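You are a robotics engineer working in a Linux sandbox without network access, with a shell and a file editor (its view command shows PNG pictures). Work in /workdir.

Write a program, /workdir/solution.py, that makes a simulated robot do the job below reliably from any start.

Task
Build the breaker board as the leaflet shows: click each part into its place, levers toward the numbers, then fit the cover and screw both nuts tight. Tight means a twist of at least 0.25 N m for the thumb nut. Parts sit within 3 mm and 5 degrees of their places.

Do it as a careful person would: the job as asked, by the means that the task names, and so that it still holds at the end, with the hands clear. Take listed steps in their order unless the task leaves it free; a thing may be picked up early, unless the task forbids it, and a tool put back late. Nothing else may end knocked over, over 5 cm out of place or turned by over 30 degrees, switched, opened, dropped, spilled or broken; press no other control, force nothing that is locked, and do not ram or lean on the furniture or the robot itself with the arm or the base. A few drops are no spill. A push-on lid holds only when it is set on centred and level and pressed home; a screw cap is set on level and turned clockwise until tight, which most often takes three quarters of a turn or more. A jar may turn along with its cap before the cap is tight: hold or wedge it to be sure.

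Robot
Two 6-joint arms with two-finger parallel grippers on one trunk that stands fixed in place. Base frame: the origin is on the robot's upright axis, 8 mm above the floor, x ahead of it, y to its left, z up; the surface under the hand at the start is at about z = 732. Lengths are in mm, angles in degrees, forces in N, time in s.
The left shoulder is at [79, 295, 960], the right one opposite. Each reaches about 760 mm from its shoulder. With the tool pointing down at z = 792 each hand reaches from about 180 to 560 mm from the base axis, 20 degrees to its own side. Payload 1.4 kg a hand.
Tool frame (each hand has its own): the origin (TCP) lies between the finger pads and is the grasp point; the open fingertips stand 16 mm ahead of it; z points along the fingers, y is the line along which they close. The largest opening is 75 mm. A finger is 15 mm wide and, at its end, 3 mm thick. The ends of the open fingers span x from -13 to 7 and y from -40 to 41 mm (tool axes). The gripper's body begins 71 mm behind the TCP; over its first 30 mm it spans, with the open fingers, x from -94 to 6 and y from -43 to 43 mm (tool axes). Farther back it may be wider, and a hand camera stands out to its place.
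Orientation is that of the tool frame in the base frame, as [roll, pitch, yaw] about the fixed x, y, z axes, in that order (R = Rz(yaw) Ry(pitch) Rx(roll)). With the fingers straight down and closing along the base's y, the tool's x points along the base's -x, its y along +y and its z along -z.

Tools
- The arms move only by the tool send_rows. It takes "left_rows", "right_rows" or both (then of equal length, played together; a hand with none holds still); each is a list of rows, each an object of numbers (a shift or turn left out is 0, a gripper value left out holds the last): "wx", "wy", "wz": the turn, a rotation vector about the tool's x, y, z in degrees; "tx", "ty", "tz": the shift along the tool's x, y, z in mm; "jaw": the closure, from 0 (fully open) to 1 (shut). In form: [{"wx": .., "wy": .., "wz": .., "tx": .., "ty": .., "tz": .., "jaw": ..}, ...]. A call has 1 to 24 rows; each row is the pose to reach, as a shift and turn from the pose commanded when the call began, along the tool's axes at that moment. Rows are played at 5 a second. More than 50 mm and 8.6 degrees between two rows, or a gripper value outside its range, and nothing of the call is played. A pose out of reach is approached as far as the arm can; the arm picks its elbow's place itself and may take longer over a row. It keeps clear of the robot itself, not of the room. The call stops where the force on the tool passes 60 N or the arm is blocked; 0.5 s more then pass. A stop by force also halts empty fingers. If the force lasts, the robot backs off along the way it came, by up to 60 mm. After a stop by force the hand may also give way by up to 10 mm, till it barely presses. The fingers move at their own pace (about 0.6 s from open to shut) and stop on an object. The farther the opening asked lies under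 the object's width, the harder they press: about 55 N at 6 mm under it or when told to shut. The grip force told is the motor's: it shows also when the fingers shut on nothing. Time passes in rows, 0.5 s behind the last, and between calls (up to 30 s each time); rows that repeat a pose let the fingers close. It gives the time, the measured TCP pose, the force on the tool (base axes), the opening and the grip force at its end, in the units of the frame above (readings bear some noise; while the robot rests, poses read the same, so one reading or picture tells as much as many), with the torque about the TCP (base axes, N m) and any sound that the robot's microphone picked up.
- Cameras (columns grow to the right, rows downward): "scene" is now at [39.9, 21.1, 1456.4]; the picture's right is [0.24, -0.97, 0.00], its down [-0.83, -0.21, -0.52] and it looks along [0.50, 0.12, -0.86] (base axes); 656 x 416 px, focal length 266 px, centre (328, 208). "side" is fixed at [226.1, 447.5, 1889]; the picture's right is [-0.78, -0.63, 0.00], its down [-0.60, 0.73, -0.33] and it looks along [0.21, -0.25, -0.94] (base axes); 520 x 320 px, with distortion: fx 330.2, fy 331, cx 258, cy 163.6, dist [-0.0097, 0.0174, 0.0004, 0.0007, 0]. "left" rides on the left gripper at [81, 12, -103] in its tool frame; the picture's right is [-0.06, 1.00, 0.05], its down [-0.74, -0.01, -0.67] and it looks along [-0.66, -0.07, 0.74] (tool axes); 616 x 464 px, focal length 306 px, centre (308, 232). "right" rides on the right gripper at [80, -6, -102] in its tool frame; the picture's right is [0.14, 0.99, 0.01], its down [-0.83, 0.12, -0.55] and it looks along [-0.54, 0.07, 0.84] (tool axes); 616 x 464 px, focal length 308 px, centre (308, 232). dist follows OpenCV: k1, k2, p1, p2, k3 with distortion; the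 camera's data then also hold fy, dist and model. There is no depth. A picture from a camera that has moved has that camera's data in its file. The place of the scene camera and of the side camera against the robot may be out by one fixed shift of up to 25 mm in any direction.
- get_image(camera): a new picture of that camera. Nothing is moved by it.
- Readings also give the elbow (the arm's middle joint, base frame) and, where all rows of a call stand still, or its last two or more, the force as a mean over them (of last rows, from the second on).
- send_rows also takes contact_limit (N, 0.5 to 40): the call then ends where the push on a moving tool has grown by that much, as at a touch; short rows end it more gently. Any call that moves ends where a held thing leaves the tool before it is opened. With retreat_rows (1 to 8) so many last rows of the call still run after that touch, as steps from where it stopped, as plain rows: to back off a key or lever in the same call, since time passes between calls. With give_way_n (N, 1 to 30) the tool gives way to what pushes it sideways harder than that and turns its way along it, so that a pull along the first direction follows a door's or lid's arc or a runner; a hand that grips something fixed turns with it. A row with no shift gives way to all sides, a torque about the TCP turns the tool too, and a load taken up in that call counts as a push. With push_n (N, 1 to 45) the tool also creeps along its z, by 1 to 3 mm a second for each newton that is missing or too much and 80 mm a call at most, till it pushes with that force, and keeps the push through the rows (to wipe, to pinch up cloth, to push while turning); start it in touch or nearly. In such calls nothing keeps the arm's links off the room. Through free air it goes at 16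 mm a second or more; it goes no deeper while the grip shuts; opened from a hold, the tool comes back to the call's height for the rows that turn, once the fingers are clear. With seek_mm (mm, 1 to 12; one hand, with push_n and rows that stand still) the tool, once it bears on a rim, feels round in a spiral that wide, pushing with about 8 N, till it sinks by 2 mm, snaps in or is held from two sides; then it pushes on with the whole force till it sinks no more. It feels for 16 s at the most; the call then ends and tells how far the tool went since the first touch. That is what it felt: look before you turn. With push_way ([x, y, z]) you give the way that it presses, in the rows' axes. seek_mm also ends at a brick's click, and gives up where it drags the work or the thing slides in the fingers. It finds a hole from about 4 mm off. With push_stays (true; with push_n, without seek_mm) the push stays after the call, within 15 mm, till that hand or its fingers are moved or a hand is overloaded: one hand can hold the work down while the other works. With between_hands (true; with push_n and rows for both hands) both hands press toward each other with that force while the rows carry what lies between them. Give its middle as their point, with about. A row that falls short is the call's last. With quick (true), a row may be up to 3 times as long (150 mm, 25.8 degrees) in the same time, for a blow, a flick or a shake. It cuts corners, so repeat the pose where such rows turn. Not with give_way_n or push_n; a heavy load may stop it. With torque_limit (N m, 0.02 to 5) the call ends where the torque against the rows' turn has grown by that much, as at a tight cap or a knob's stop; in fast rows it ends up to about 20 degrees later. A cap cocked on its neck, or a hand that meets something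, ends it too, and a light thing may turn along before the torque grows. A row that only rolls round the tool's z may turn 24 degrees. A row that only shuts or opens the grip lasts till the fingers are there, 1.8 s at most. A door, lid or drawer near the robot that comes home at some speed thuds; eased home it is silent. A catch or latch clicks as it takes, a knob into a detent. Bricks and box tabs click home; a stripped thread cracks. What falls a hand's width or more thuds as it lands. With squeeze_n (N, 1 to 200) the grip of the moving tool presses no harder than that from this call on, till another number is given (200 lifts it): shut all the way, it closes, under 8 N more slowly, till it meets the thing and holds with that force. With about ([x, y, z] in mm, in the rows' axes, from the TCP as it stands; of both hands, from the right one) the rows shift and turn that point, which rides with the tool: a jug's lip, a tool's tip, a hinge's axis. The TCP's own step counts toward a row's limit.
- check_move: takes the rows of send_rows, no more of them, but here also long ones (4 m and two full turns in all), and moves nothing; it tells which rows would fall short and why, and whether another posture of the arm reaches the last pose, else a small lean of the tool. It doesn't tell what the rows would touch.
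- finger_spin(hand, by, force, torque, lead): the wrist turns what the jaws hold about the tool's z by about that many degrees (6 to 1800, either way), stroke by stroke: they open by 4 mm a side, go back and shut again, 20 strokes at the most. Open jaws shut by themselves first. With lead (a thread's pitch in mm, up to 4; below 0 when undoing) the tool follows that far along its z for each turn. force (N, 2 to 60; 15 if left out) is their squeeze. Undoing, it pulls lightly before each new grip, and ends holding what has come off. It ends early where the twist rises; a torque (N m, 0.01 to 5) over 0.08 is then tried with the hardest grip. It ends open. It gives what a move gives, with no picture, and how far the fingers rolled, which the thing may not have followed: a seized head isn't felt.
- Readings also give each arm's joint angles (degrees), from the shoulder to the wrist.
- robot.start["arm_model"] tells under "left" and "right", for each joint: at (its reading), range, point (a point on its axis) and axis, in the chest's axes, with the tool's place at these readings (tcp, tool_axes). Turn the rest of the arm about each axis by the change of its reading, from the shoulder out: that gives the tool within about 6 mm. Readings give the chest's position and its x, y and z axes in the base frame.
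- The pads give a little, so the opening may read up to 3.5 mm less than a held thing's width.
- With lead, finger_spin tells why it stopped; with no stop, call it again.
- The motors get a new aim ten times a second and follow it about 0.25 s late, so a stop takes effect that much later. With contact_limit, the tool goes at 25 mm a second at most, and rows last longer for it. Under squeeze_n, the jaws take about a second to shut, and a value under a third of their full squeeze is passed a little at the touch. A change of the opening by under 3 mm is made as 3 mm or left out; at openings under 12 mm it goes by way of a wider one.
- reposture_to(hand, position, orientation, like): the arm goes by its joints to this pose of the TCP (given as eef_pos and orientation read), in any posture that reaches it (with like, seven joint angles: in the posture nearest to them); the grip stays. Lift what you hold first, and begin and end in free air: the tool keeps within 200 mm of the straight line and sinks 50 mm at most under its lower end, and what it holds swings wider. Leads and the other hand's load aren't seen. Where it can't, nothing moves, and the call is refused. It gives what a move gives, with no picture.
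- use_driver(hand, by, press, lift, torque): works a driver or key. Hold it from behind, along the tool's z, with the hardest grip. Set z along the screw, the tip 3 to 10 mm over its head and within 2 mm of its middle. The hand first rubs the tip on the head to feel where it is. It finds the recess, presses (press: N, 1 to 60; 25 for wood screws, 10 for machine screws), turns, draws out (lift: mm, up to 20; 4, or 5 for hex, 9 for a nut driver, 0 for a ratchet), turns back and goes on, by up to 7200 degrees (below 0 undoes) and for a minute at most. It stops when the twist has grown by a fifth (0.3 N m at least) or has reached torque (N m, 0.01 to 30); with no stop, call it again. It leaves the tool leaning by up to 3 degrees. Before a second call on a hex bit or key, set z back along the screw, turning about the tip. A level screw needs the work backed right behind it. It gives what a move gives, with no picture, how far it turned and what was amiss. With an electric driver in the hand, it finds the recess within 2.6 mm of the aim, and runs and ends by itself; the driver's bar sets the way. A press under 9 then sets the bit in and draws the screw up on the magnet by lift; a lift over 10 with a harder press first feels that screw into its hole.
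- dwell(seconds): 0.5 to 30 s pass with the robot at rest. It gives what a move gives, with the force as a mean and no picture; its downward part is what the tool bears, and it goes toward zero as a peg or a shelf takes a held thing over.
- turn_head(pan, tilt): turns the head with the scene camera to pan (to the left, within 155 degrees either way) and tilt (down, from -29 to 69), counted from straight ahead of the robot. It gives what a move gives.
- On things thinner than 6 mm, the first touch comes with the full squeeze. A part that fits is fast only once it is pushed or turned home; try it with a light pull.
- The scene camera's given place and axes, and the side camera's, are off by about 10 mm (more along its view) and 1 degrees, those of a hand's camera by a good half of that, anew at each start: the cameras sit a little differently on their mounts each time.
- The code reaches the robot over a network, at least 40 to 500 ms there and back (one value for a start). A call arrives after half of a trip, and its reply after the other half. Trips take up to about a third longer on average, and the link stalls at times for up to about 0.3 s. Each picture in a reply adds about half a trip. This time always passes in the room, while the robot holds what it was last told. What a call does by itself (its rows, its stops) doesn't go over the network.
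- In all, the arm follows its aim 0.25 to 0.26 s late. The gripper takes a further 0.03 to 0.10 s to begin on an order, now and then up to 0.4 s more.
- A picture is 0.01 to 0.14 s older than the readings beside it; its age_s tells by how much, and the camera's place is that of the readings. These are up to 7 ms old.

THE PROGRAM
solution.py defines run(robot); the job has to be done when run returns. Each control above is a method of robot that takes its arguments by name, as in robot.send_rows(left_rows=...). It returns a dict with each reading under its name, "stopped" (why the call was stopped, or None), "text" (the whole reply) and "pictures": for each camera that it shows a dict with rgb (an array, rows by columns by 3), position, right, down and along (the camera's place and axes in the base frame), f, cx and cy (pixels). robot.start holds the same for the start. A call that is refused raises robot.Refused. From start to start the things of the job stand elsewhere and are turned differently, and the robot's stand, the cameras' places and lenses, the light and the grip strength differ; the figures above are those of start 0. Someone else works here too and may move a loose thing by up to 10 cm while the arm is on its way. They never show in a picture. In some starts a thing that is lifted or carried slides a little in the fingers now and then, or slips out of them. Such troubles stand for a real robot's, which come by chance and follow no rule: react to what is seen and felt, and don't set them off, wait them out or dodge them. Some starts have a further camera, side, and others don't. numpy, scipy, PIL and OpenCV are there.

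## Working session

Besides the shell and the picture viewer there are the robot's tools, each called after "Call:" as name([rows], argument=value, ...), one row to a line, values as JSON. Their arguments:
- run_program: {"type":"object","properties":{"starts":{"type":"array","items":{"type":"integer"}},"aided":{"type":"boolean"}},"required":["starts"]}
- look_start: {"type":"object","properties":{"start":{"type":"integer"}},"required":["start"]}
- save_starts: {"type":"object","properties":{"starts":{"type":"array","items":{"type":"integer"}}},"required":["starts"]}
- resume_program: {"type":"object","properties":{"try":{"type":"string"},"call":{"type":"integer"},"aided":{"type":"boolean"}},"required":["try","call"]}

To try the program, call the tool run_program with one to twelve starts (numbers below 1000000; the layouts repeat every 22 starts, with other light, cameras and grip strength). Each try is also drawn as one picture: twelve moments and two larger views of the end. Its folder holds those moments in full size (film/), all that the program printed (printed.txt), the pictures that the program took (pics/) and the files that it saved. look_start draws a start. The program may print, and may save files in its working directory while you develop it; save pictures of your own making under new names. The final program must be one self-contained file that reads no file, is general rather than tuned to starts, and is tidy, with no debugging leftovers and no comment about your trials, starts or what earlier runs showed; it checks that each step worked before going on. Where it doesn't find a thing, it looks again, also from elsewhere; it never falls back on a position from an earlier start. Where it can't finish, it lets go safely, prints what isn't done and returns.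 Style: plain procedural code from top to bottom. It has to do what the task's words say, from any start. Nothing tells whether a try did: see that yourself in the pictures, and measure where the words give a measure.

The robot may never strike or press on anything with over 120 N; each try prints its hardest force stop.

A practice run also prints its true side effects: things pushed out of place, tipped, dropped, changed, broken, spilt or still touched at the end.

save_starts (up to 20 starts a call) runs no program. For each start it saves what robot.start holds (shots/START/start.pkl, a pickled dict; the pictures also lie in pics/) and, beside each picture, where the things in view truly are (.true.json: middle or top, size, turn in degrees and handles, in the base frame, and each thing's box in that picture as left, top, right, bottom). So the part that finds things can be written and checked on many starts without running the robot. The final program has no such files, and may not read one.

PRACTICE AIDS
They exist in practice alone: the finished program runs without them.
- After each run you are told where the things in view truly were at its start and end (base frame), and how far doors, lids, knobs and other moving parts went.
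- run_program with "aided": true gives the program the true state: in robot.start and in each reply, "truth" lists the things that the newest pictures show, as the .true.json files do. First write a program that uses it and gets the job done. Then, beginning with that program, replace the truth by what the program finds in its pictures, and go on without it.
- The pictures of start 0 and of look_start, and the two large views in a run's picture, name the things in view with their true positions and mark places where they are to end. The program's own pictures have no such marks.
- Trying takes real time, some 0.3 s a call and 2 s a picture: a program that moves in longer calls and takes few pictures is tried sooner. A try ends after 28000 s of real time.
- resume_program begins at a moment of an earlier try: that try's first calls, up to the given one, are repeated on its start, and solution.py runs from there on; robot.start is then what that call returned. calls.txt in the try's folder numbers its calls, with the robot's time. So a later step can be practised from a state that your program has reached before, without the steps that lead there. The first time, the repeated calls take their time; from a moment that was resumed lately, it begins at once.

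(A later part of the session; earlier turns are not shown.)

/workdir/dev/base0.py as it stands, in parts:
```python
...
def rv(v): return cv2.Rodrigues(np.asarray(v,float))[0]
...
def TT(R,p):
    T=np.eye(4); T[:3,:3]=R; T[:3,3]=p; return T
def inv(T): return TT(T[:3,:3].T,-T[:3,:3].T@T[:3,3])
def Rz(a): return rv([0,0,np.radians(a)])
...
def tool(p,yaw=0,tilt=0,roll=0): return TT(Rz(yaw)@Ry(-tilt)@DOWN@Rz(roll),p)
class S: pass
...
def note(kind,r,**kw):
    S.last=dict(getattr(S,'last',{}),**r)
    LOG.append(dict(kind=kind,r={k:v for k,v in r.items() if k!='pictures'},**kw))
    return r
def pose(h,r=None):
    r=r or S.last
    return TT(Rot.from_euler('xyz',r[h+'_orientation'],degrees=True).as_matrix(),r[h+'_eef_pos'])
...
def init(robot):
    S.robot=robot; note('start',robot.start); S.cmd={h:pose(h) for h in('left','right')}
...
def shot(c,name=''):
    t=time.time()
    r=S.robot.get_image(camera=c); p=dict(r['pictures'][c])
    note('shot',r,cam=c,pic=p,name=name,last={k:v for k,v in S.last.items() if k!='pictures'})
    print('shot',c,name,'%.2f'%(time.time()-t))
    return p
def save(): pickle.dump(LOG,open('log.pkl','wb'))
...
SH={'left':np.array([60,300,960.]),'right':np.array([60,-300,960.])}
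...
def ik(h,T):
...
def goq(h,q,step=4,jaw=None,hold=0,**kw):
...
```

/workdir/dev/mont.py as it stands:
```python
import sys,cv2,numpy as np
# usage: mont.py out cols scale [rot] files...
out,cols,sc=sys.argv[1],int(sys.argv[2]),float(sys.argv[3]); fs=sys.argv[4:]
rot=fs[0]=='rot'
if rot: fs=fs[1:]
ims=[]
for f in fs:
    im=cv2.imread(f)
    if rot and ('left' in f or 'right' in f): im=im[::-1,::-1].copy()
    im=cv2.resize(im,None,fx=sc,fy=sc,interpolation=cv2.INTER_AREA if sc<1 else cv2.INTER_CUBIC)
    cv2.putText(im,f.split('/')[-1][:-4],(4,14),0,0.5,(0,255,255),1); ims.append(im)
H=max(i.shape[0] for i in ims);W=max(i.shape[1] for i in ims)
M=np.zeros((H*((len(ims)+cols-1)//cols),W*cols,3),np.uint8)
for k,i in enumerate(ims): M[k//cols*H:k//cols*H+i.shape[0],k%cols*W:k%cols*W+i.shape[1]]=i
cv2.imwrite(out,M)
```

```bash
cd /workdir
cat dev/base0.py > solution.py; cat >> solution.py <<'EOF'
LO=np.array([-140,-85,-86,-86,-86,-116]);HI=np.array([140,115,83,86,86,116])
def ok(q): return np.all(np.isfinite(q)) and np.all(q>LO) and np.all(q<HI) and q[2]>-62
def run(robot):
    np.seterr(all='ignore')
    init(robot); th=robot.start['truth']; z0=th[0]['foot_top_z'][0]
    try:
        for h in ('left','right'):
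            q=ik(h,S.cmd[h])
            for jw in (0.4,0.76,1,0):
                goq(h,q,jaw=jw,hold=2); shot(h,'jaw')
        home={h:ik(h,tool([200,s*480,1000],s*50,0)) for h,s in(('left',1),('right',-1))}
        for h in home: goq(h,home[h])
        shot('scene')
        if abs(z0-744)<.6:
            note('head',robot.turn_head(pan=20,tilt=40))
            for rl in (-90,0,90):
              for jw in (0,1):
                T=tool([300,20,1250],-70,90,rl-50)
                q=ik('left',T)
                if not ok(q): T=tool([300,20,1250],-70,90,rl+130); q=ik('left',T)
                if ok(q): goq('left',q,jaw=jw,hold=2); shot('scene','hand')
            goq('left',home['left'],jaw=0)
        for h in home:
            for t in th:
                c=np.array(t['centre']); big='board' in t['name']
                if not big and (c[1]>0)!=(h=='left'): continue
                az=np.degrees(np.arctan2(c[1]-SH[h][1],c[0]-SH[h][0]))
                for dy,back,up,tl in ([(-90,20,110,0),(-45,60,150,0),(0,90,110,10),(0,150,200,20),(45,60,150,0),(90,20,110,0),(0,250,150,30),(20,200,200,10)] if big else [(-80,30,105,0),(0,70,105,10),(80,30,105,0)]):
                    p=np.r_[c[:2],z0+up]-Rz(az+dy)@[back,0,0]
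                    q=ik(h,tool(p,az+dy,tl))
                    if ok(q):
                        goq(h,q,step=5); shot(h,t['name'])
            goq(h,home[h])
    finally: save()
EOF
```

```text
(no output)
```

Call:
run_program(starts=[4,3], aided=true)

```text
start 4: the program ran to its end; ended at 348 s after 140 calls; force stops 0; side effects: none; picture: runs/006_start4/film.png
truly, at the start (base frame, mm): breaker board back plate middle [519.0, 139.0, 778.0], turned -67.0 degrees; breaker board cover middle [619.0, 536.0, 776.0], turned -140.0 degrees; main switch middle [669.0, -117.0, 762.0], turned 125.0 degrees; earth leakage unit middle [374.0, 548.0, 762.0], turned -74.0 degrees; surge arrester middle [710.0, -307.0, 779.0], turned -70.0 degrees; stove circuit breaker middle [635.0, -236.0, 779.0], turned -82.0 degrees; geyser circuit breaker middle [546.0, -55.0, 779.0], turned -80.0 degrees; plug circuit breaker middle [441.0, 318.0, 779.0], turned 108.0 degrees; plug circuit breaker middle [560.0, -181.0, 779.0], turned -66.0 degrees; light circuit breaker middle [316.0, 339.0, 779.0], turned 113.0 degrees; light circuit breaker middle [384.0, -289.0, 779.0], turned -106.0 degrees; blanking module middle [396.0, 406.0, 752.0], turned -108.0 degrees; neutral bar middle [354.0, 102.0, 750.0], turned -99.0 degrees; earth bar middle [416.0, -51.0, 750.0], turned -144.0 degrees; thumb nut middle [492.0, -219.0, 751.0], turned 37.0 degrees; thumb nut middle [371.0, 38.0, 751.0], turned 3.0 degrees
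truly, at the end (base frame, mm): breaker board back plate middle [519.0, 139.0, 778.0], turned -67.0 degrees; breaker board cover middle [619.0, 536.0, 776.0], turned -140.0 degrees; main switch middle [669.0, -117.0, 762.0], turned 125.0 degrees; earth leakage unit middle [374.0, 548.0, 762.0], turned -74.0 degrees; surge arrester middle [710.0, -307.0, 779.0], turned -70.0 degrees; stove circuit breaker middle [635.0, -236.0, 779.0], turned -82.0 degrees; geyser circuit breaker middle [546.0, -55.0, 779.0], turned -80.0 degrees; plug circuit breaker middle [441.0, 318.0, 779.0], turned 108.0 degrees; plug circuit breaker middle [560.0, -181.0, 779.0], turned -66.0 degrees; light circuit breaker middle [316.0, 339.0, 779.0], turned 113.0 degrees; light circuit breaker middle [384.0, -289.0, 779.0], turned -106.0 degrees; blanking module middle [396.0, 406.0, 752.0], turned -108.0 degrees; neutral bar middle [354.0, 102.0, 750.0], turned -99.0 degrees; earth bar middle [416.0, -51.0, 750.0], turned -144.0 degrees; thumb nut middle [492.0, -219.0, 751.0], turned 37.0 degrees; thumb nut middle [371.0, 38.0, 751.0], turned 3.0 degrees
shot left jaw 0.58
shot left jaw 0.55
shot left jaw 0.62
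shot left jaw 0.59
shot right jaw 0.64
shot right jaw 0.57
shot right jaw 0.58
shot right jaw 0.66
shot scene  0.67
shot scene hand 0.72
shot scene hand 0.63
shot scene hand 0.62
shot scene hand 0.62
shot scene hand 0.56
shot scene hand 0.59
shot left breaker board back plate 0.68
shot left breaker board back plate 0.71
shot left breaker board back plate 0.71
shot left breaker board back plate 0.60
shot left breaker board back plate 0.69
shot left breaker board back plate 0.58
shot left breaker board back plate 0.68
shot left breaker board back plate 0.65
shot left breaker board cover 0.58
shot left breaker board cover 0.63
shot left breaker board cover 0.56
shot left earth leakage unit 0.62
shot left earth leakage unit 0.56
shot left earth leakage unit 0.62
shot left plug circuit breaker 0.65
shot left plug circuit breaker 0.57
shot left plug circuit breaker 0.63
shot left light circuit breaker 0.55
shot left light circuit breaker 0.54
shot left light circuit breaker 0.56
shot left blanking module 0.60
shot left blanking module 0.63
shot left blanking module 0.79
shot left neutral bar 0.65
shot left neutral bar 0.65
shot left neutral bar 0.58
shot left thumb nut 0.77
shot left thumb nut 0.68
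shot left thumb nut 0.64
shot right breaker board back plate 0.72
shot right breaker board back plate 0.80
shot right breaker board back plate 0.77
shot right stove circuit breaker 0.70
shot right geyser circuit breaker 0.95
shot right plug circuit breaker 0.71
shot right light circuit breaker 0.70
shot right light circuit breaker 0.67
shot right light circuit breaker 0.77
shot right earth bar 0.68
shot right earth bar 0.69
shot right earth bar 0.76
shot right thumb nut 0.74
shot right thumb nut 0.74
shot right thumb nut 0.84

start 3: the program ran to its end; ended at 294 s after 150 calls; force stops 0; side effects: none; picture: runs/006_start3/film.png
truly, at the start (base frame, mm): breaker board back plate middle [514.0, 135.0, 780.0], turned -68.0 degrees; breaker board cover middle [465.0, 485.0, 779.0], turned -94.0 degrees; main switch middle [496.0, -396.0, 764.0], turned 41.0 degrees; earth leakage unit middle [191.0, 490.0, 764.0], turned -83.0 degrees; surge arrester middle [302.0, 327.0, 781.0], turned -100.0 degrees; stove circuit breaker middle [311.0, 366.0, 781.0], turned 88.0 degrees; geyser circuit breaker middle [470.0, -192.0, 781.0], turned -108.0 degrees; plug circuit breaker middle [574.0, -337.0, 781.0], turned 76.0 degrees; plug circuit breaker middle [514.0, -92.0, 781.0], turned 104.0 degrees; light circuit breaker middle [378.0, -318.0, 781.0], turned -133.0 degrees; light circuit breaker middle [569.0, -154.0, 781.0], turned 96.0 degrees; blanking module middle [324.0, 501.0, 754.0], turned 50.0 degrees; neutral bar middle [279.0, 206.0, 751.0], turned -120.0 degrees; earth bar middle [285.0, -170.0, 751.0], turned 148.0 degrees; thumb nut middle [567.0, -217.0, 752.0], turned 8.0 degrees; thumb nut middle [316.0, 37.0, 752.0],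 turned 81.0 degrees
truly, at the end (base frame, mm): breaker board back plate middle [514.0, 135.0, 780.0], turned -68.0 degrees; breaker board cover middle [465.0, 485.0, 779.0], turned -94.0 degrees; main switch middle [496.0, -396.0, 764.0], turned 41.0 degrees; earth leakage unit middle [116.0, 520.0, 764.0], turned -81.0 degrees; surge arrester middle [302.0, 327.0, 781.0], turned -100.0 degrees; stove circuit breaker middle [311.0, 366.0, 781.0], turned 88.0 degrees; geyser circuit breaker middle [470.0, -192.0, 781.0], turned -108.0 degrees; plug circuit breaker middle [574.0, -337.0, 781.0], turned 76.0 degrees; plug circuit breaker middle [514.0, -92.0, 781.0], turned 104.0 degrees; light circuit breaker middle [378.0, -318.0, 781.0], turned -133.0 degrees; light circuit breaker middle [569.0, -154.0, 781.0], turned 96.0 degrees; blanking module middle [324.0, 501.0, 754.0], turned 50.0 degrees; neutral bar middle [279.0, 206.0, 751.0], turned -120.0 degrees; earth bar middle [285.0, -170.0, 751.0], turned 148.0 degrees; thumb nut middle [567.0, -217.0, 752.0], turned 8.0 degrees; thumb nut middle [316.0, 37.0, 752.0], turned 81.0 degrees
shot left jaw 0.72
shot left jaw 0.64
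shot left jaw 0.74
shot left jaw 0.66
shot right jaw 0.60
shot right jaw 0.65
shot right jaw 0.56
shot right jaw 0.61
shot scene  0.61
shot left breaker board back plate 0.63
shot left breaker board back plate 0.68
shot left breaker board back plate 0.58
shot left breaker board back plate 0.61
shot left breaker board back plate 0.85
shot left breaker board back plate 0.72
shot left breaker board back plate 0.90
shot left breaker board back plate 0.94
shot left breaker board cover 0.88
shot left breaker board cover 0.91
shot left breaker board cover 0.82
shot left breaker board cover 0.83
shot left breaker board cover 0.93
shot left breaker board cover 0.83
shot left breaker board cover 0.77
shot left breaker board cover 0.74
shot left earth leakage unit 0.71
shot left earth leakage unit 0.59
shot left earth leakage unit 0.60
shot left surge arrester 0.62
shot left surge arrester 0.67
shot left surge arrester 0.61
shot left stove circuit breaker 0.57
shot left stove circuit breaker 0.56
shot left stove circuit breaker 0.57
shot left blanking module 0.54
shot left blanking module 0.57
shot left blanking module 0.56
shot left neutral bar 0.56
shot left neutral bar 0.67
shot left neutral bar 0.61
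shot left thumb nut 0.63
shot left thumb nut 0.63
shot left thumb nut 0.63
shot right breaker board back plate 0.62
shot right breaker board back plate 0.60
shot right breaker board back plate 0.62
shot right main switch 0.61
shot right main switch 0.68
shot right main switch 0.63
shot right geyser circuit breaker 0.65
shot right geyser circuit breaker 0.66
shot right geyser circuit breaker 0.80
shot right plug circuit breaker 0.58
shot right plug circuit breaker 0.64
shot right plug circuit breaker 0.82
shot right plug circuit breaker 0.72
shot right light circuit breaker 0.70
shot right light circuit breaker 0.58
shot right light circuit breaker 0.66
shot right light circuit breaker 0.75
shot right earth bar 0.62
shot right earth bar 0.63
shot right earth bar 0.71
shot right thumb nut 0.62
```

```bash
cd /workdir; P=runs/006_start4/pics; F=$(ls $P/*scene.png | tail -6); python3 dev/mont.py v/a.png 2 1 $F; python3 - <<'EOF'
import pickle,glob
for r in ('006_start4','006_start3'):
    L=[e for e in pickle.load(open(f'runs/{r}/log.pkl','rb')) if e['kind']=='shot']
    print(r,' '.join(f"{i}:{e['cam'][0]}-{e['name'].replace('breaker board ','')[:7].replace(' ','')}" for i,e in enumerate(L)))
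EOF
```

```text
006_start4 0:l-jaw 1:l-jaw 2:l-jaw 3:l-jaw 4:r-jaw 5:r-jaw 6:r-jaw 7:r-jaw 8:s- 9:s-hand 10:s-hand 11:s-hand 12:s-hand 13:s-hand 14:s-hand 15:l-backpl 16:l-backpl 17:l-backpl 18:l-backpl 19:l-backpl 20:l-backpl 21:l-backpl 22:l-backpl 23:l-cover 24:l-cover 25:l-cover 26:l-earthl 27:l-earthl 28:l-earthl 29:l-plugci 30:l-plugci 31:l-plugci 32:l-lightc 33:l-lightc 34:l-lightc 35:l-blankin 36:l-blankin 37:l-blankin 38:l-neutral 39:l-neutral 40:l-neutral 41:l-thumbn 42:l-thumbn 43:l-thumbn 44:r-backpl 45:r-backpl 46:r-backpl 47:r-stovec 48:r-geyser 49:r-plugci 50:r-lightc 51:r-lightc 52:r-lightc 53:r-earthb 54:r-earthb 55:r-earthb 56:r-thumbn 57:r-thumbn 58:r-thumbn
006_start3 0:l-jaw 1:l-jaw 2:l-jaw 3:l-jaw 4:r-jaw 5:r-jaw 6:r-jaw 7:r-jaw 8:s- 9:l-backpl 10:l-backpl 11:l-backpl 12:l-backpl 13:l-backpl 14:l-backpl 15:l-backpl 16:l-backpl 17:l-cover 18:l-cover 19:l-cover 20:l-cover 21:l-cover 22:l-cover 23:l-cover 24:l-cover 25:l-earthl 26:l-earthl 27:l-earthl 28:l-surgea 29:l-surgea 30:l-surgea 31:l-stovec 32:l-stovec 33:l-stovec 34:l-blankin 35:l-blankin 36:l-blankin 37:l-neutral 38:l-neutral 39:l-neutral 40:l-thumbn 41:l-thumbn 42:l-thumbn 43:r-backpl 44:r-backpl 45:r-backpl 46:r-mainsw 47:r-mainsw 48:r-mainsw 49:r-geyser 50:r-geyser 51:r-geyser 52:r-plugci 53:r-plugci 54:r-plugci 55:r-plugci 56:r-lightc 57:r-lightc 58:r-lightc 59:r-lightc 60:r-earthb 61:r-earthb 62:r-earthb 63:r-thumbn
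```

View /workdir/v/a.png

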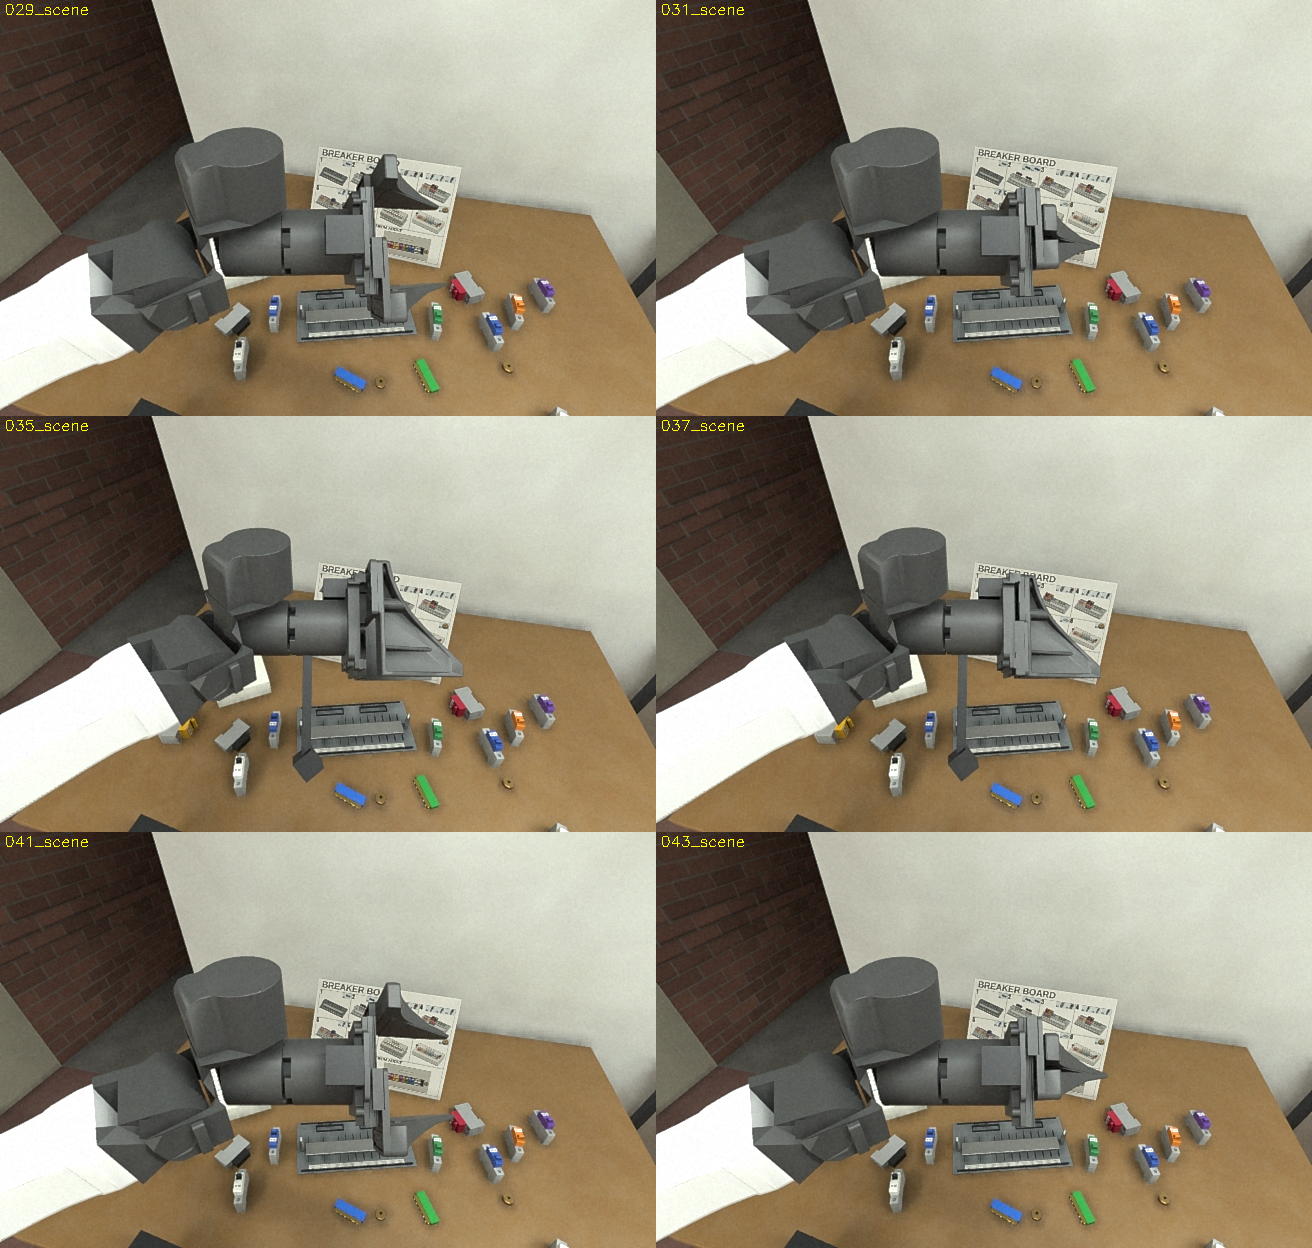

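```bash
cd /workdir; cat > /tmp/a.py <<'EOF'
import pickle,numpy as np,sys
sys.path.insert(0,'dev')
from base0 import *
L=[e for e in pickle.load(open('runs/006_start4/log.pkl','rb')) if e['kind']=='shot']
def rect(e,axis,val,rng):
    p=e['pic'];T=pose('left',e['last']);k=3
    z,u=np.meshgrid(np.arange(-200*k,30*k)/k,np.arange(rng[0]*k,rng[1]*k)/k)
    X=np.stack([u,0*u+val,z] if axis=='y' else [0*u+val,u,z],-1)@T[:3,:3].T+T[:3,3]-p['position']
    print(inv(T)@np.r_[p['position'],1])
    d=X@p['along'];im=cv2.remap(p['rgb'][...,::-1].copy(),(p['f']*(X@p['right'])/d+p['cx']-.5).astype('f4'),(p['f']*(X@p['down'])/d+p['cy']-.5).astype('f4'),cv2.INTER_CUBIC)
    for a in range(-200,30,20):
        cv2.putText(im,str(a),((a+200)*k-10,12),0,.35,(0,0,255))
        for b in range(rng[0],rng[1],20):
            cv2.drawMarker(im,((a+200)*k,(b-rng[0])*k),(0,255,0),0,5);cv2.putText(im,str(b),(0,(b-rng[0])*k),0,.35,(0,0,255))
    return im
cv2.imwrite('v/a.png',np.hstack([rect(L[12],'y',0,(-120,120)),rect(L[13],'x',-20,(-120,120))]))
EOF
python3 /tmp/a.py
```

```text
[   9.36229245 -326.95163515 -107.31013817    1.        ]
[-321.97609739  -17.16229776  -97.10915635    1.        ]
```

View /workdir/v/a.png

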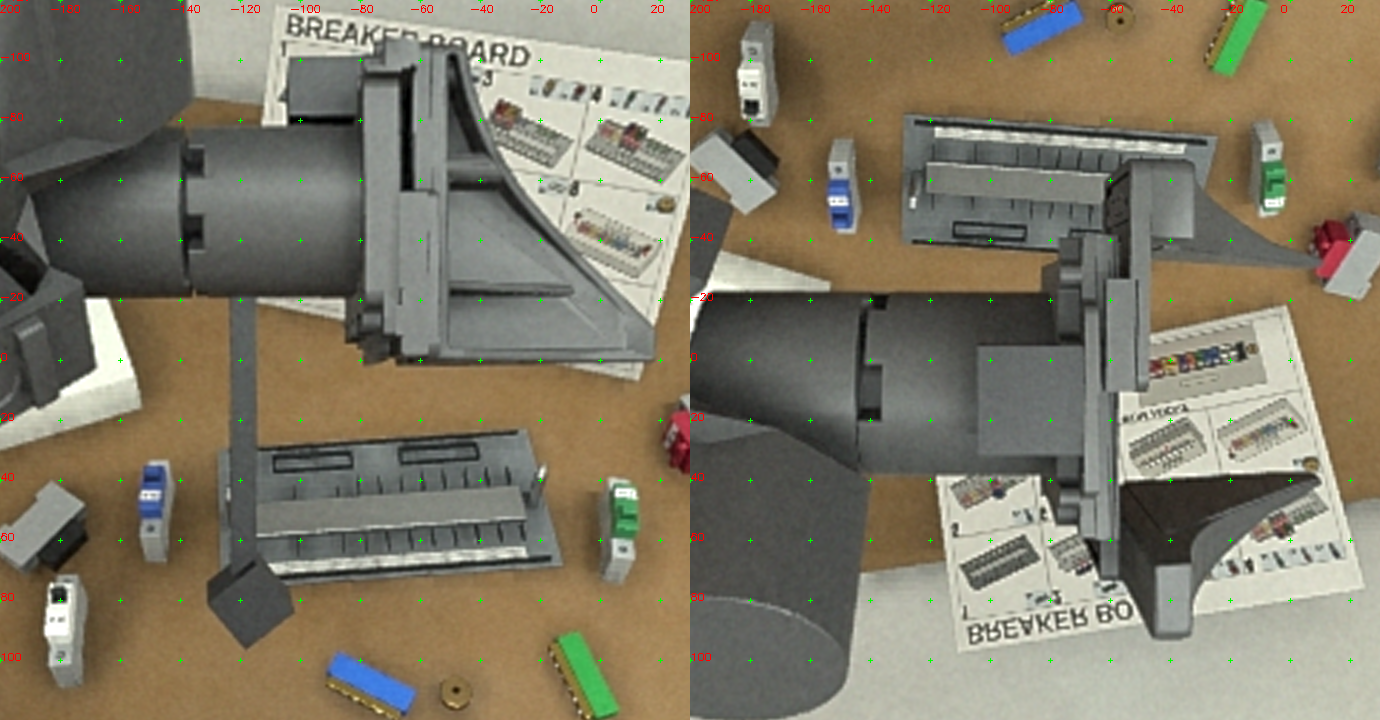

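```bash
cd /workdir
cat > /tmp/a.py <<'EOF'
import pickle,numpy as np,sys
sys.path.insert(0,'dev')
from base0 import *
out=[]
for r,ids in (('006_start4',[26,27,28,29,31,32,35,37,38,39,40,41]),('006_start3',[46,47,48,28,34,36,60,62])):
    A=pickle.load(open(f'runs/{r}/log.pkl','rb'));th=A[0]['r']['truth'];L=[e for e in A if e['kind']=='shot']
    for i in ids:
        e=L[i];p=e['pic'];c=min([t for t in th if t['name']==e['name']],key=lambda t:np.linalg.norm(t['centre']-p['position']))['centre']-p['position']
        d=c@p['along'];u=p['f']*(c@p['right'])/d+p['cx'];v=p['f']*(c@p['down'])/d+p['cy'];w=int(p['f']/d*(60 if 'nut' in e['name'] else 100 if 'bar' in e['name'] else 130))
        out.append(cv2.resize(cv2.getRectSubPix(p['rgb'][...,::-1].copy(),(w,w),(u,v)),(280,280),interpolation=cv2.INTER_CUBIC)[::-1,::-1])
cv2.imwrite('v/a.png',np.vstack([np.hstack(out[i*5:i*5+5]) for i in range(4)]))
EOF
python3 /tmp/a.py
```

```text
(no output)
```

View /workdir/v/a.png

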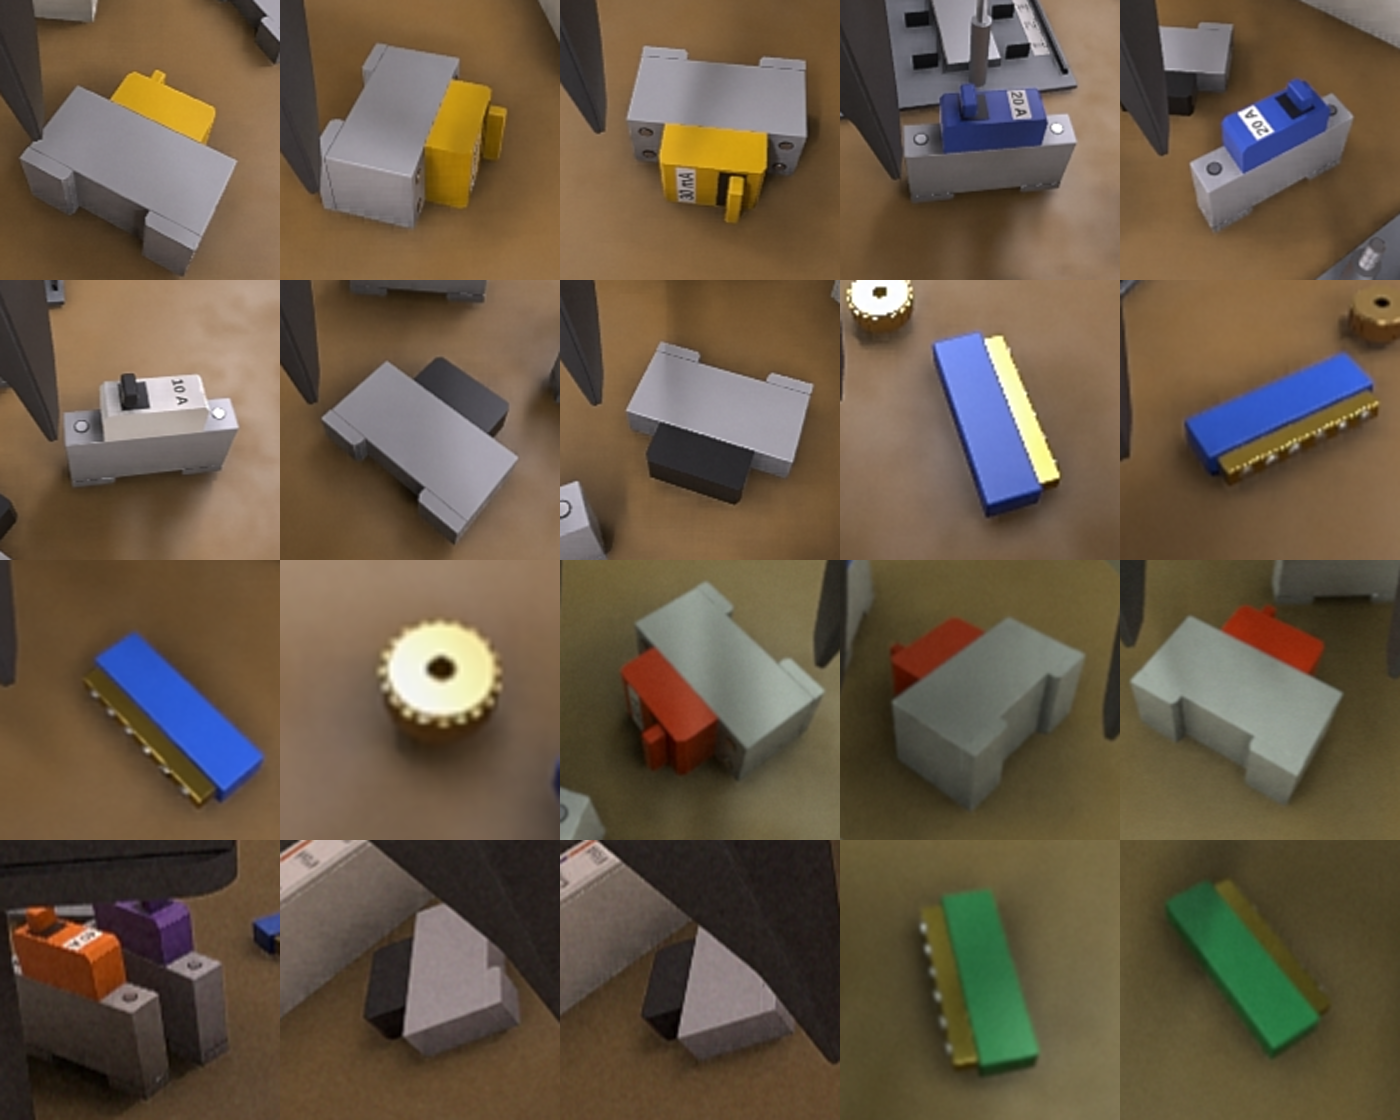

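```bash
cd /workdir; cat > /tmp/a.py <<'EOF'
import pickle,numpy as np,sys,cv2
out=[]
for r,ids in (('006_start3',[17,18,20,22]),('006_start4',[15,20])):
    A=pickle.load(open(f'runs/{r}/log.pkl','rb'));L=[e for e in A if e['kind']=='shot']
    for i in ids: out.append(L[i]['pic']['rgb'][::-1,::-1,::-1])
cv2.imwrite('v/a.png',np.vstack([np.hstack(out[i*2:i*2+2]) for i in range(3)]))
EOF
python3 /tmp/a.py
```

```text
(no output)
```

View /workdir/v/a.png

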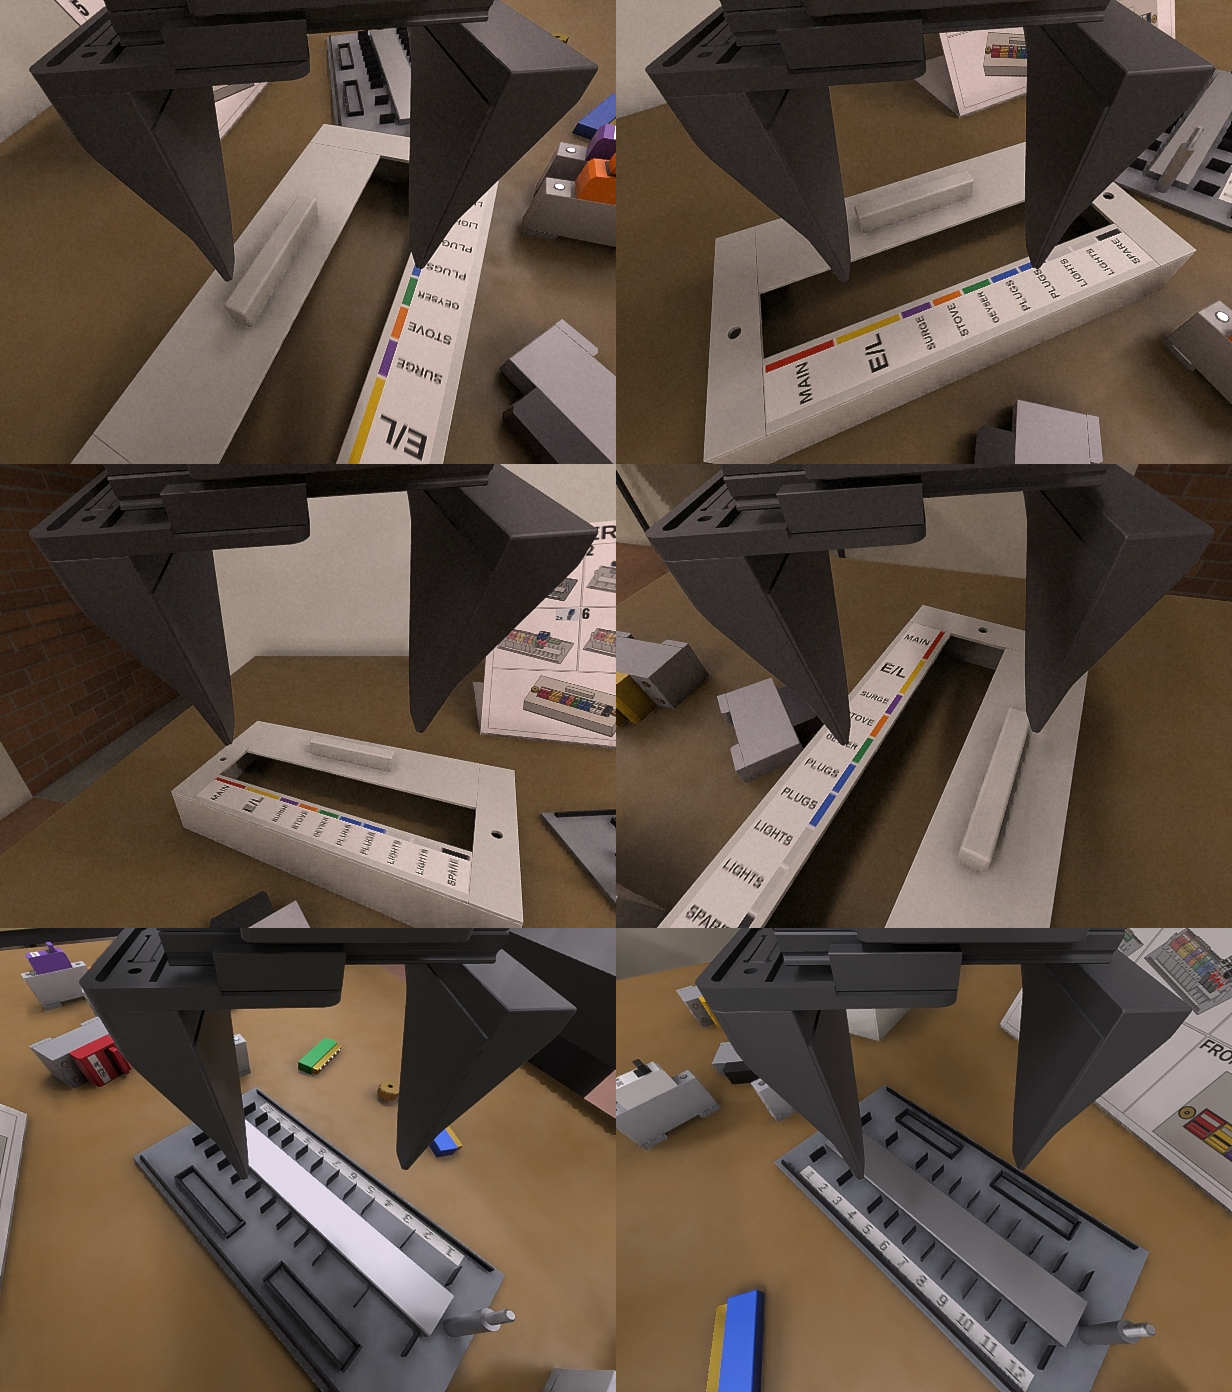

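```bash
cd /workdir; cat > /tmp/a.py <<'EOF'
import pickle,numpy as np,sys
sys.path.insert(0,'dev')
from base0 import *
from scipy.optimize import least_squares
np.set_printoptions(precision=1,suppress=True)
def get(r,i,k):
    A=pickle.load(open(f'runs/{r}/log.pkl','rb'));t=A[0]['r']['truth'][k];p=[e for e in A if e['kind']=='shot'][i]['pic']
    s=t['size'][0]/300;O=TT(Rz(t['yaw']),np.r_[t['centre'][:2],t['foot_top_z'][0]]);C=TT(np.c_[p['right'],p['down'],p['along']],p['position'])
    return p,inv(C)@O,s
def pr(p,T,X): Y=X@T[:3,:3].T+T[:3,3];return p['f']*Y[...,:2]/Y[...,2:]+[p['cx']-.5,p['cy']-.5]
def fit(p,T,s,X,uv):
    uv=np.array([615,463])-np.array(uv,float);X=np.array(X)*s
    f=lambda d:T@TT(rv(d[:3]/100),d[3:])
    o=least_squares(lambda d:np.r_[(pr(p,f(d),X)-uv).ravel(),d*.03],np.zeros(6));print(o.x,o.fun[:-6]);return f(o.x)
def rect(p,T,s,z):
    k=4;x,y=np.meshgrid(np.arange(-160*k,160*k)/k,-np.arange(-80*k,80*k)/k);uv=pr(p,T,np.stack([x,y,0*x+z],-1)*s).astype('f4')
    im=cv2.remap(p['rgb'][...,::-1].copy(),uv[...,0],uv[...,1],cv2.INTER_CUBIC);im=cv2.convertScaleAbs(im,alpha=1.3)
    for a in range(-150,151,10):
        cv2.putText(im,str(a),((a+160)*k-10,12),0,.35,(0,255,255))
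        for b in range(-70,71,10):
            cv2.circle(im,((a+160)*k,(80-b)*k),1,(0,255,0),-1);cv2.putText(im,str(b),(0,(80-b)*k+4),0,.35,(0,255,255))
    return im
p,T,s=get('006_start4',15,0)
T=fit(p,T,s,[[150,75,4],[150,-75,4],[-150,-75,4],[-135,-15,71]],[[135,229],[252,159],[503,344],[508,386]]);a=rect(p,T,s,4)
p,T,s=get('006_start3',18,1)
T=fit(p,T,s,[[-150,75,54],[-150,-75,54],[150,-75,54],[-135,-15,54],[135,-15,54]],[[100,238],[88,459],[580,252],[119,332],[492,196]]);b=rect(p,T,s,54)
cv2.imwrite('v/a.png',np.vstack([a,b]))
EOF
python3 /tmp/a.py
```

```text
[-3.2 -3.3  0.8 -1.7 -1.8 -0.9] [ 1.6 -2.5 -2.9  2.4 -0.1 -1.5  0.4  1.3]
[ -3.3  -5.7  -0.2   6.7 -12.5  -0.2] [ 0.2  1.3  0.6  1.2  0.5  1.4 -0.5 -2.8 -1.  -1.3]
```

View /workdir/v/a.png

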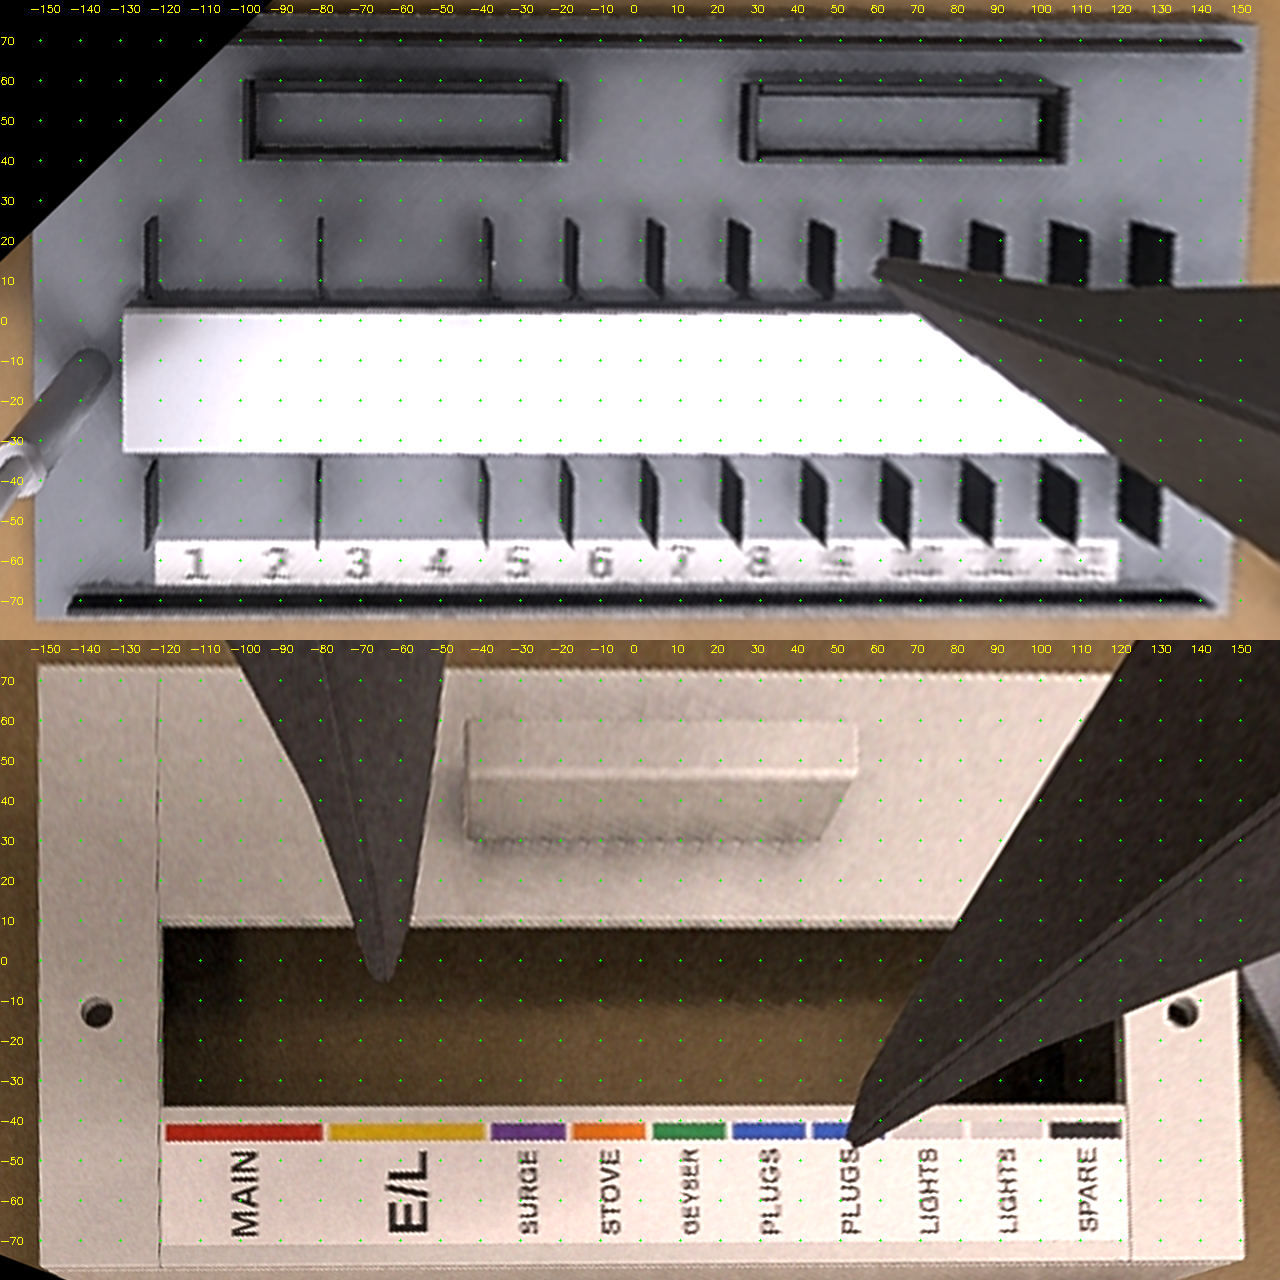

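```bash
mkdir -p /workdir/src; cd /workdir; cat > /tmp/a.py <<'EOF'
import pickle,numpy as np,sys,json,cv2
sys.path.insert(0,'dev')
from base0 import *
# colour statistics of noses/bars/table in scene pictures, by truth
def hsv(c): 
    h=cv2.cvtColor(np.float32(c).reshape(1,1,3),cv2.COLOR_RGB2HSV)[0,0]; return '%3d/%.2f/%3d'%(h[0],h[1],h[2])
names=['main','stove','earth leak','geyser','earth bar','plug','neutral','surge','thumb']
print('   white        table        '+' '.join('%-12s'%n for n in names))
for s in range(24):
    d=pickle.load(open(f'shots/{s}/start.pkl','rb'));im=d['pictures']['scene']['rgb'].astype('f4');th=json.load(open(f'shots/{s}/pics/000_scene.true.json'))['things']
    def px(t,m=0): b=t['box'];return im[max(0,b[1]-m):b[3]+m,max(0,b[0]-m):b[2]+m].reshape(-1,3)
    sat=lambda p:1-p.min(1)/(p.max(1)+1)
    p=np.vstack([px(t) for t in th if 'cover' not in t['name']]);p=p[(p.max(1)>90)&(p.max(1)<245)];p=p[np.argsort(sat(p))[:len(p)//3]];w=np.median(p/p.mean(1,keepdims=True),0)
    tb=np.median(np.vstack([px(t,12) for t in th if 'nut' in t['name'] or 'bar' in t['name']]),0)/w
    o='%2d %.2f %.2f %s '%(s,w[0]/w[1],w[2]/w[1],hsv(tb))
    for n in names:
        p=[px(t) for t in th if t['name'].startswith(n)]
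        if not p: o+=' '*13;continue
        p=np.vstack(p)/w;p=p[p.max(1)>60]
        if not len(p): o+=' '*13;continue
        k=(p.max(1)-p.min(1))*sat(p)
        if n in('geyser','earth bar','plug','neutral','surge'): k*=p[:,0]<p.max(1)
        o+=' '+hsv(np.median(p[np.argsort(-k)[:max(3,len(p)//10)]],0))
    print(o)
EOF
python3 /tmp/a.py
```

```text
   white        table        main         stove        earth leak   geyser       earth bar    plug         neutral      surge        thumb       
 0 1.04 0.87  30/0.37/113   13/0.86/169  21/0.76/195  43/0.81/191 124/0.57/106 135/0.55/142 222/0.65/147 224/0.58/142 273/0.53/ 97  35/0.90/ 64
 1 1.03 0.90  30/0.47/ 95    0/0.76/133  21/0.78/127  49/0.73/217 118/0.47/ 68 133/0.57/ 97 219/0.63/ 96 221/0.72/118 268/0.47/ 82  37/0.62/ 80
 2 1.03 0.87  42/0.42/118   14/0.85/159  25/0.68/189  51/0.87/213  10/0.06/ 96 130/0.52/104 218/0.68/154 220/0.62/145 269/0.49/126  37/0.70/ 98
 3 1.03 0.93  36/0.41/ 98   10/0.79/146  24/0.83/163  46/0.78/174 129/0.56/108 137/0.52/125 222/0.63/149 224/0.66/154 272/0.50/108  45/0.68/ 95
 4 0.97 0.96  32/0.45/143  350/0.68/170  26/0.75/211  37/0.67/124 135/0.47/128 130/0.62/167 225/0.58/168 219/0.72/223 265/0.48/134  37/0.69/ 86Traceback (most recent call last):
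  File "/tmp/a.py", line 13, in <module>
    p=np.vstack([px(t) for t in th if 'cover' not in t['name']]);p=p[(p.max(1)>90)&(p.max(1)<245)];p=p[np.argsort(sat(p))[:len(p)//3]];w=np.median(p/p.mean(1,keepdims=True),0)
                 ~~^^^
  File "/tmp/a.py", line 11, in px
    def px(t,m=0): b=t['box'];return im[max(0,b[1]-m):b[3]+m,max(0,b[0]-m):b[2]+m].reshape(-1,3)
                     ~^^^^^^^
KeyError: 'box'
```

```bash
cd /workdir; sed -i "s/\['things'\]$/['things'];th=[t for t in th if 'box' in t]/" /tmp/a.py; python3 /tmp/a.py | tail -19; python3 dev/mont.py v/a.png 4 0.55 $(for s in 6 7 8 9 10 11 12 13 14 15 16 17 18 19 20 21; do echo shots/$s/pics/000_scene.png; done)
```

```text
 5 1.10 0.97  38/0.43/145    8/0.74/207  26/0.72/170  44/0.65/161 136/0.48/110 134/0.56/143 224/0.57/125 223/0.61/184 272/0.45/ 99  37/0.77/ 81
 6 1.08 1.01  22/0.32/117    1/0.70/141  18/0.76/155  47/0.84/154 126/0.53/ 99 143/0.57/111 220/0.71/112 227/0.62/158 269/0.51/ 97  49/0.64/ 91
 7 1.08 0.89  17/0.38/ 97   12/0.93/136  22/0.92/159  49/0.80/185 114/0.57/ 97 131/0.53/104 219/0.70/125 220/0.69/146 272/0.44/ 77  32/0.87/ 74
 8 1.00 0.91  28/0.34/118  355/0.80/189  23/0.89/151              126/0.54/ 92 128/0.66/138 221/0.65/169              268/0.47/139  48/0.70/103
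 9 1.01 0.90  41/0.35/103   11/0.92/167  21/0.53/186  47/0.69/202 118/0.56/ 81 135/0.59/117 217/0.68/133 222/0.66/168 271/0.45/101  46/0.56/112
10 1.07 0.87  22/0.43/146    7/0.78/190  23/0.77/177  60/0.69/234 132/0.63/118 118/0.53/160 226/0.66/154 216/0.69/206 278/0.48/172  39/0.78/ 97
11 1.06 0.99  40/0.43/103    9/0.79/138  19/0.71/167  46/0.72/186              118/0.49/112 220/0.66/119 215/0.63/150 219/0.64/113  39/0.76/ 80
12 1.05 0.95  22/0.22/ 83    2/0.72/120  25/0.74/123  47/0.72/238 134/0.45/102 128/0.55/ 73 224/0.59/124 219/0.67/128 270/0.51/105  42/0.63/ 94
13 1.04 0.86  24/0.27/117   26/0.37/ 76  14/0.79/143  45/0.69/193 109/0.57/ 80 115/0.62/115 217/0.66/111 215/0.74/132 269/0.51/ 94  43/0.74/ 79
14 1.00 0.92  33/0.40/100                27/0.92/176  53/0.80/231 139/0.64/108 136/0.64/136 225/0.68/165 224/0.68/185 276/0.45/ 86  43/0.66/ 98
15 1.08 0.89  45/0.51/139   18/0.73/160  31/0.90/144  50/0.74/182 121/0.41/ 91 139/0.57/156 226/0.52/103 225/0.68/209 277/0.43/113  38/0.89/ 78
16 0.98 1.01  18/0.25/ 95    6/0.69/169  20/0.79/144  43/0.73/166 130/0.56/ 73 136/0.62/111 219/0.66/136 221/0.72/147  69/0.03/104  45/0.51/ 87
17 0.97 0.95  35/0.39/126    9/0.83/201  27/0.81/160  49/0.85/211 130/0.45/128 137/0.57/153 226/0.59/146 222/0.68/180 259/0.02/ 77  45/0.65/ 97
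18 1.11 0.89  32/0.33/ 98  349/0.68/145  14/0.74/158  43/0.94/186 118/0.58/ 94 137/0.64/112 217/0.70/114 224/0.72/151 269/0.51/103  43/0.68/ 76
19 0.97 1.02  30/0.19/ 99  356/0.75/103  23/0.30/102  51/0.75/259              144/0.58/127 221/0.69/118 225/0.66/165 209/0.05/ 99  42/0.61/ 76
20 1.05 0.95  34/0.35/101    8/0.82/182  22/0.76/173  45/0.78/168 228/0.10/ 84 134/0.58/116 220/0.63/128 222/0.67/163 266/0.45/115  41/0.79/ 71
21 1.02 0.95  21/0.34/112  357/0.69/125  21/0.32/ 91  48/0.86/220 115/0.51/ 93 129/0.58/123 217/0.72/100 219/0.67/159               32/0.59/ 74
22 1.07 0.92  28/0.45/117    9/0.83/152  26/0.83/191  43/0.89/179 126/0.63/ 98 135/0.63/142 222/0.67/143 222/0.73/189 274/0.52/ 99  36/0.93/ 63
23 1.01 0.95  33/0.38/119    7/0.84/153  25/0.87/169  46/0.76/235 131/0.53/ 75 129/0.60/143 224/0.71/119 220/0.73/149 270/0.43/104  39/0.69/ 92
```

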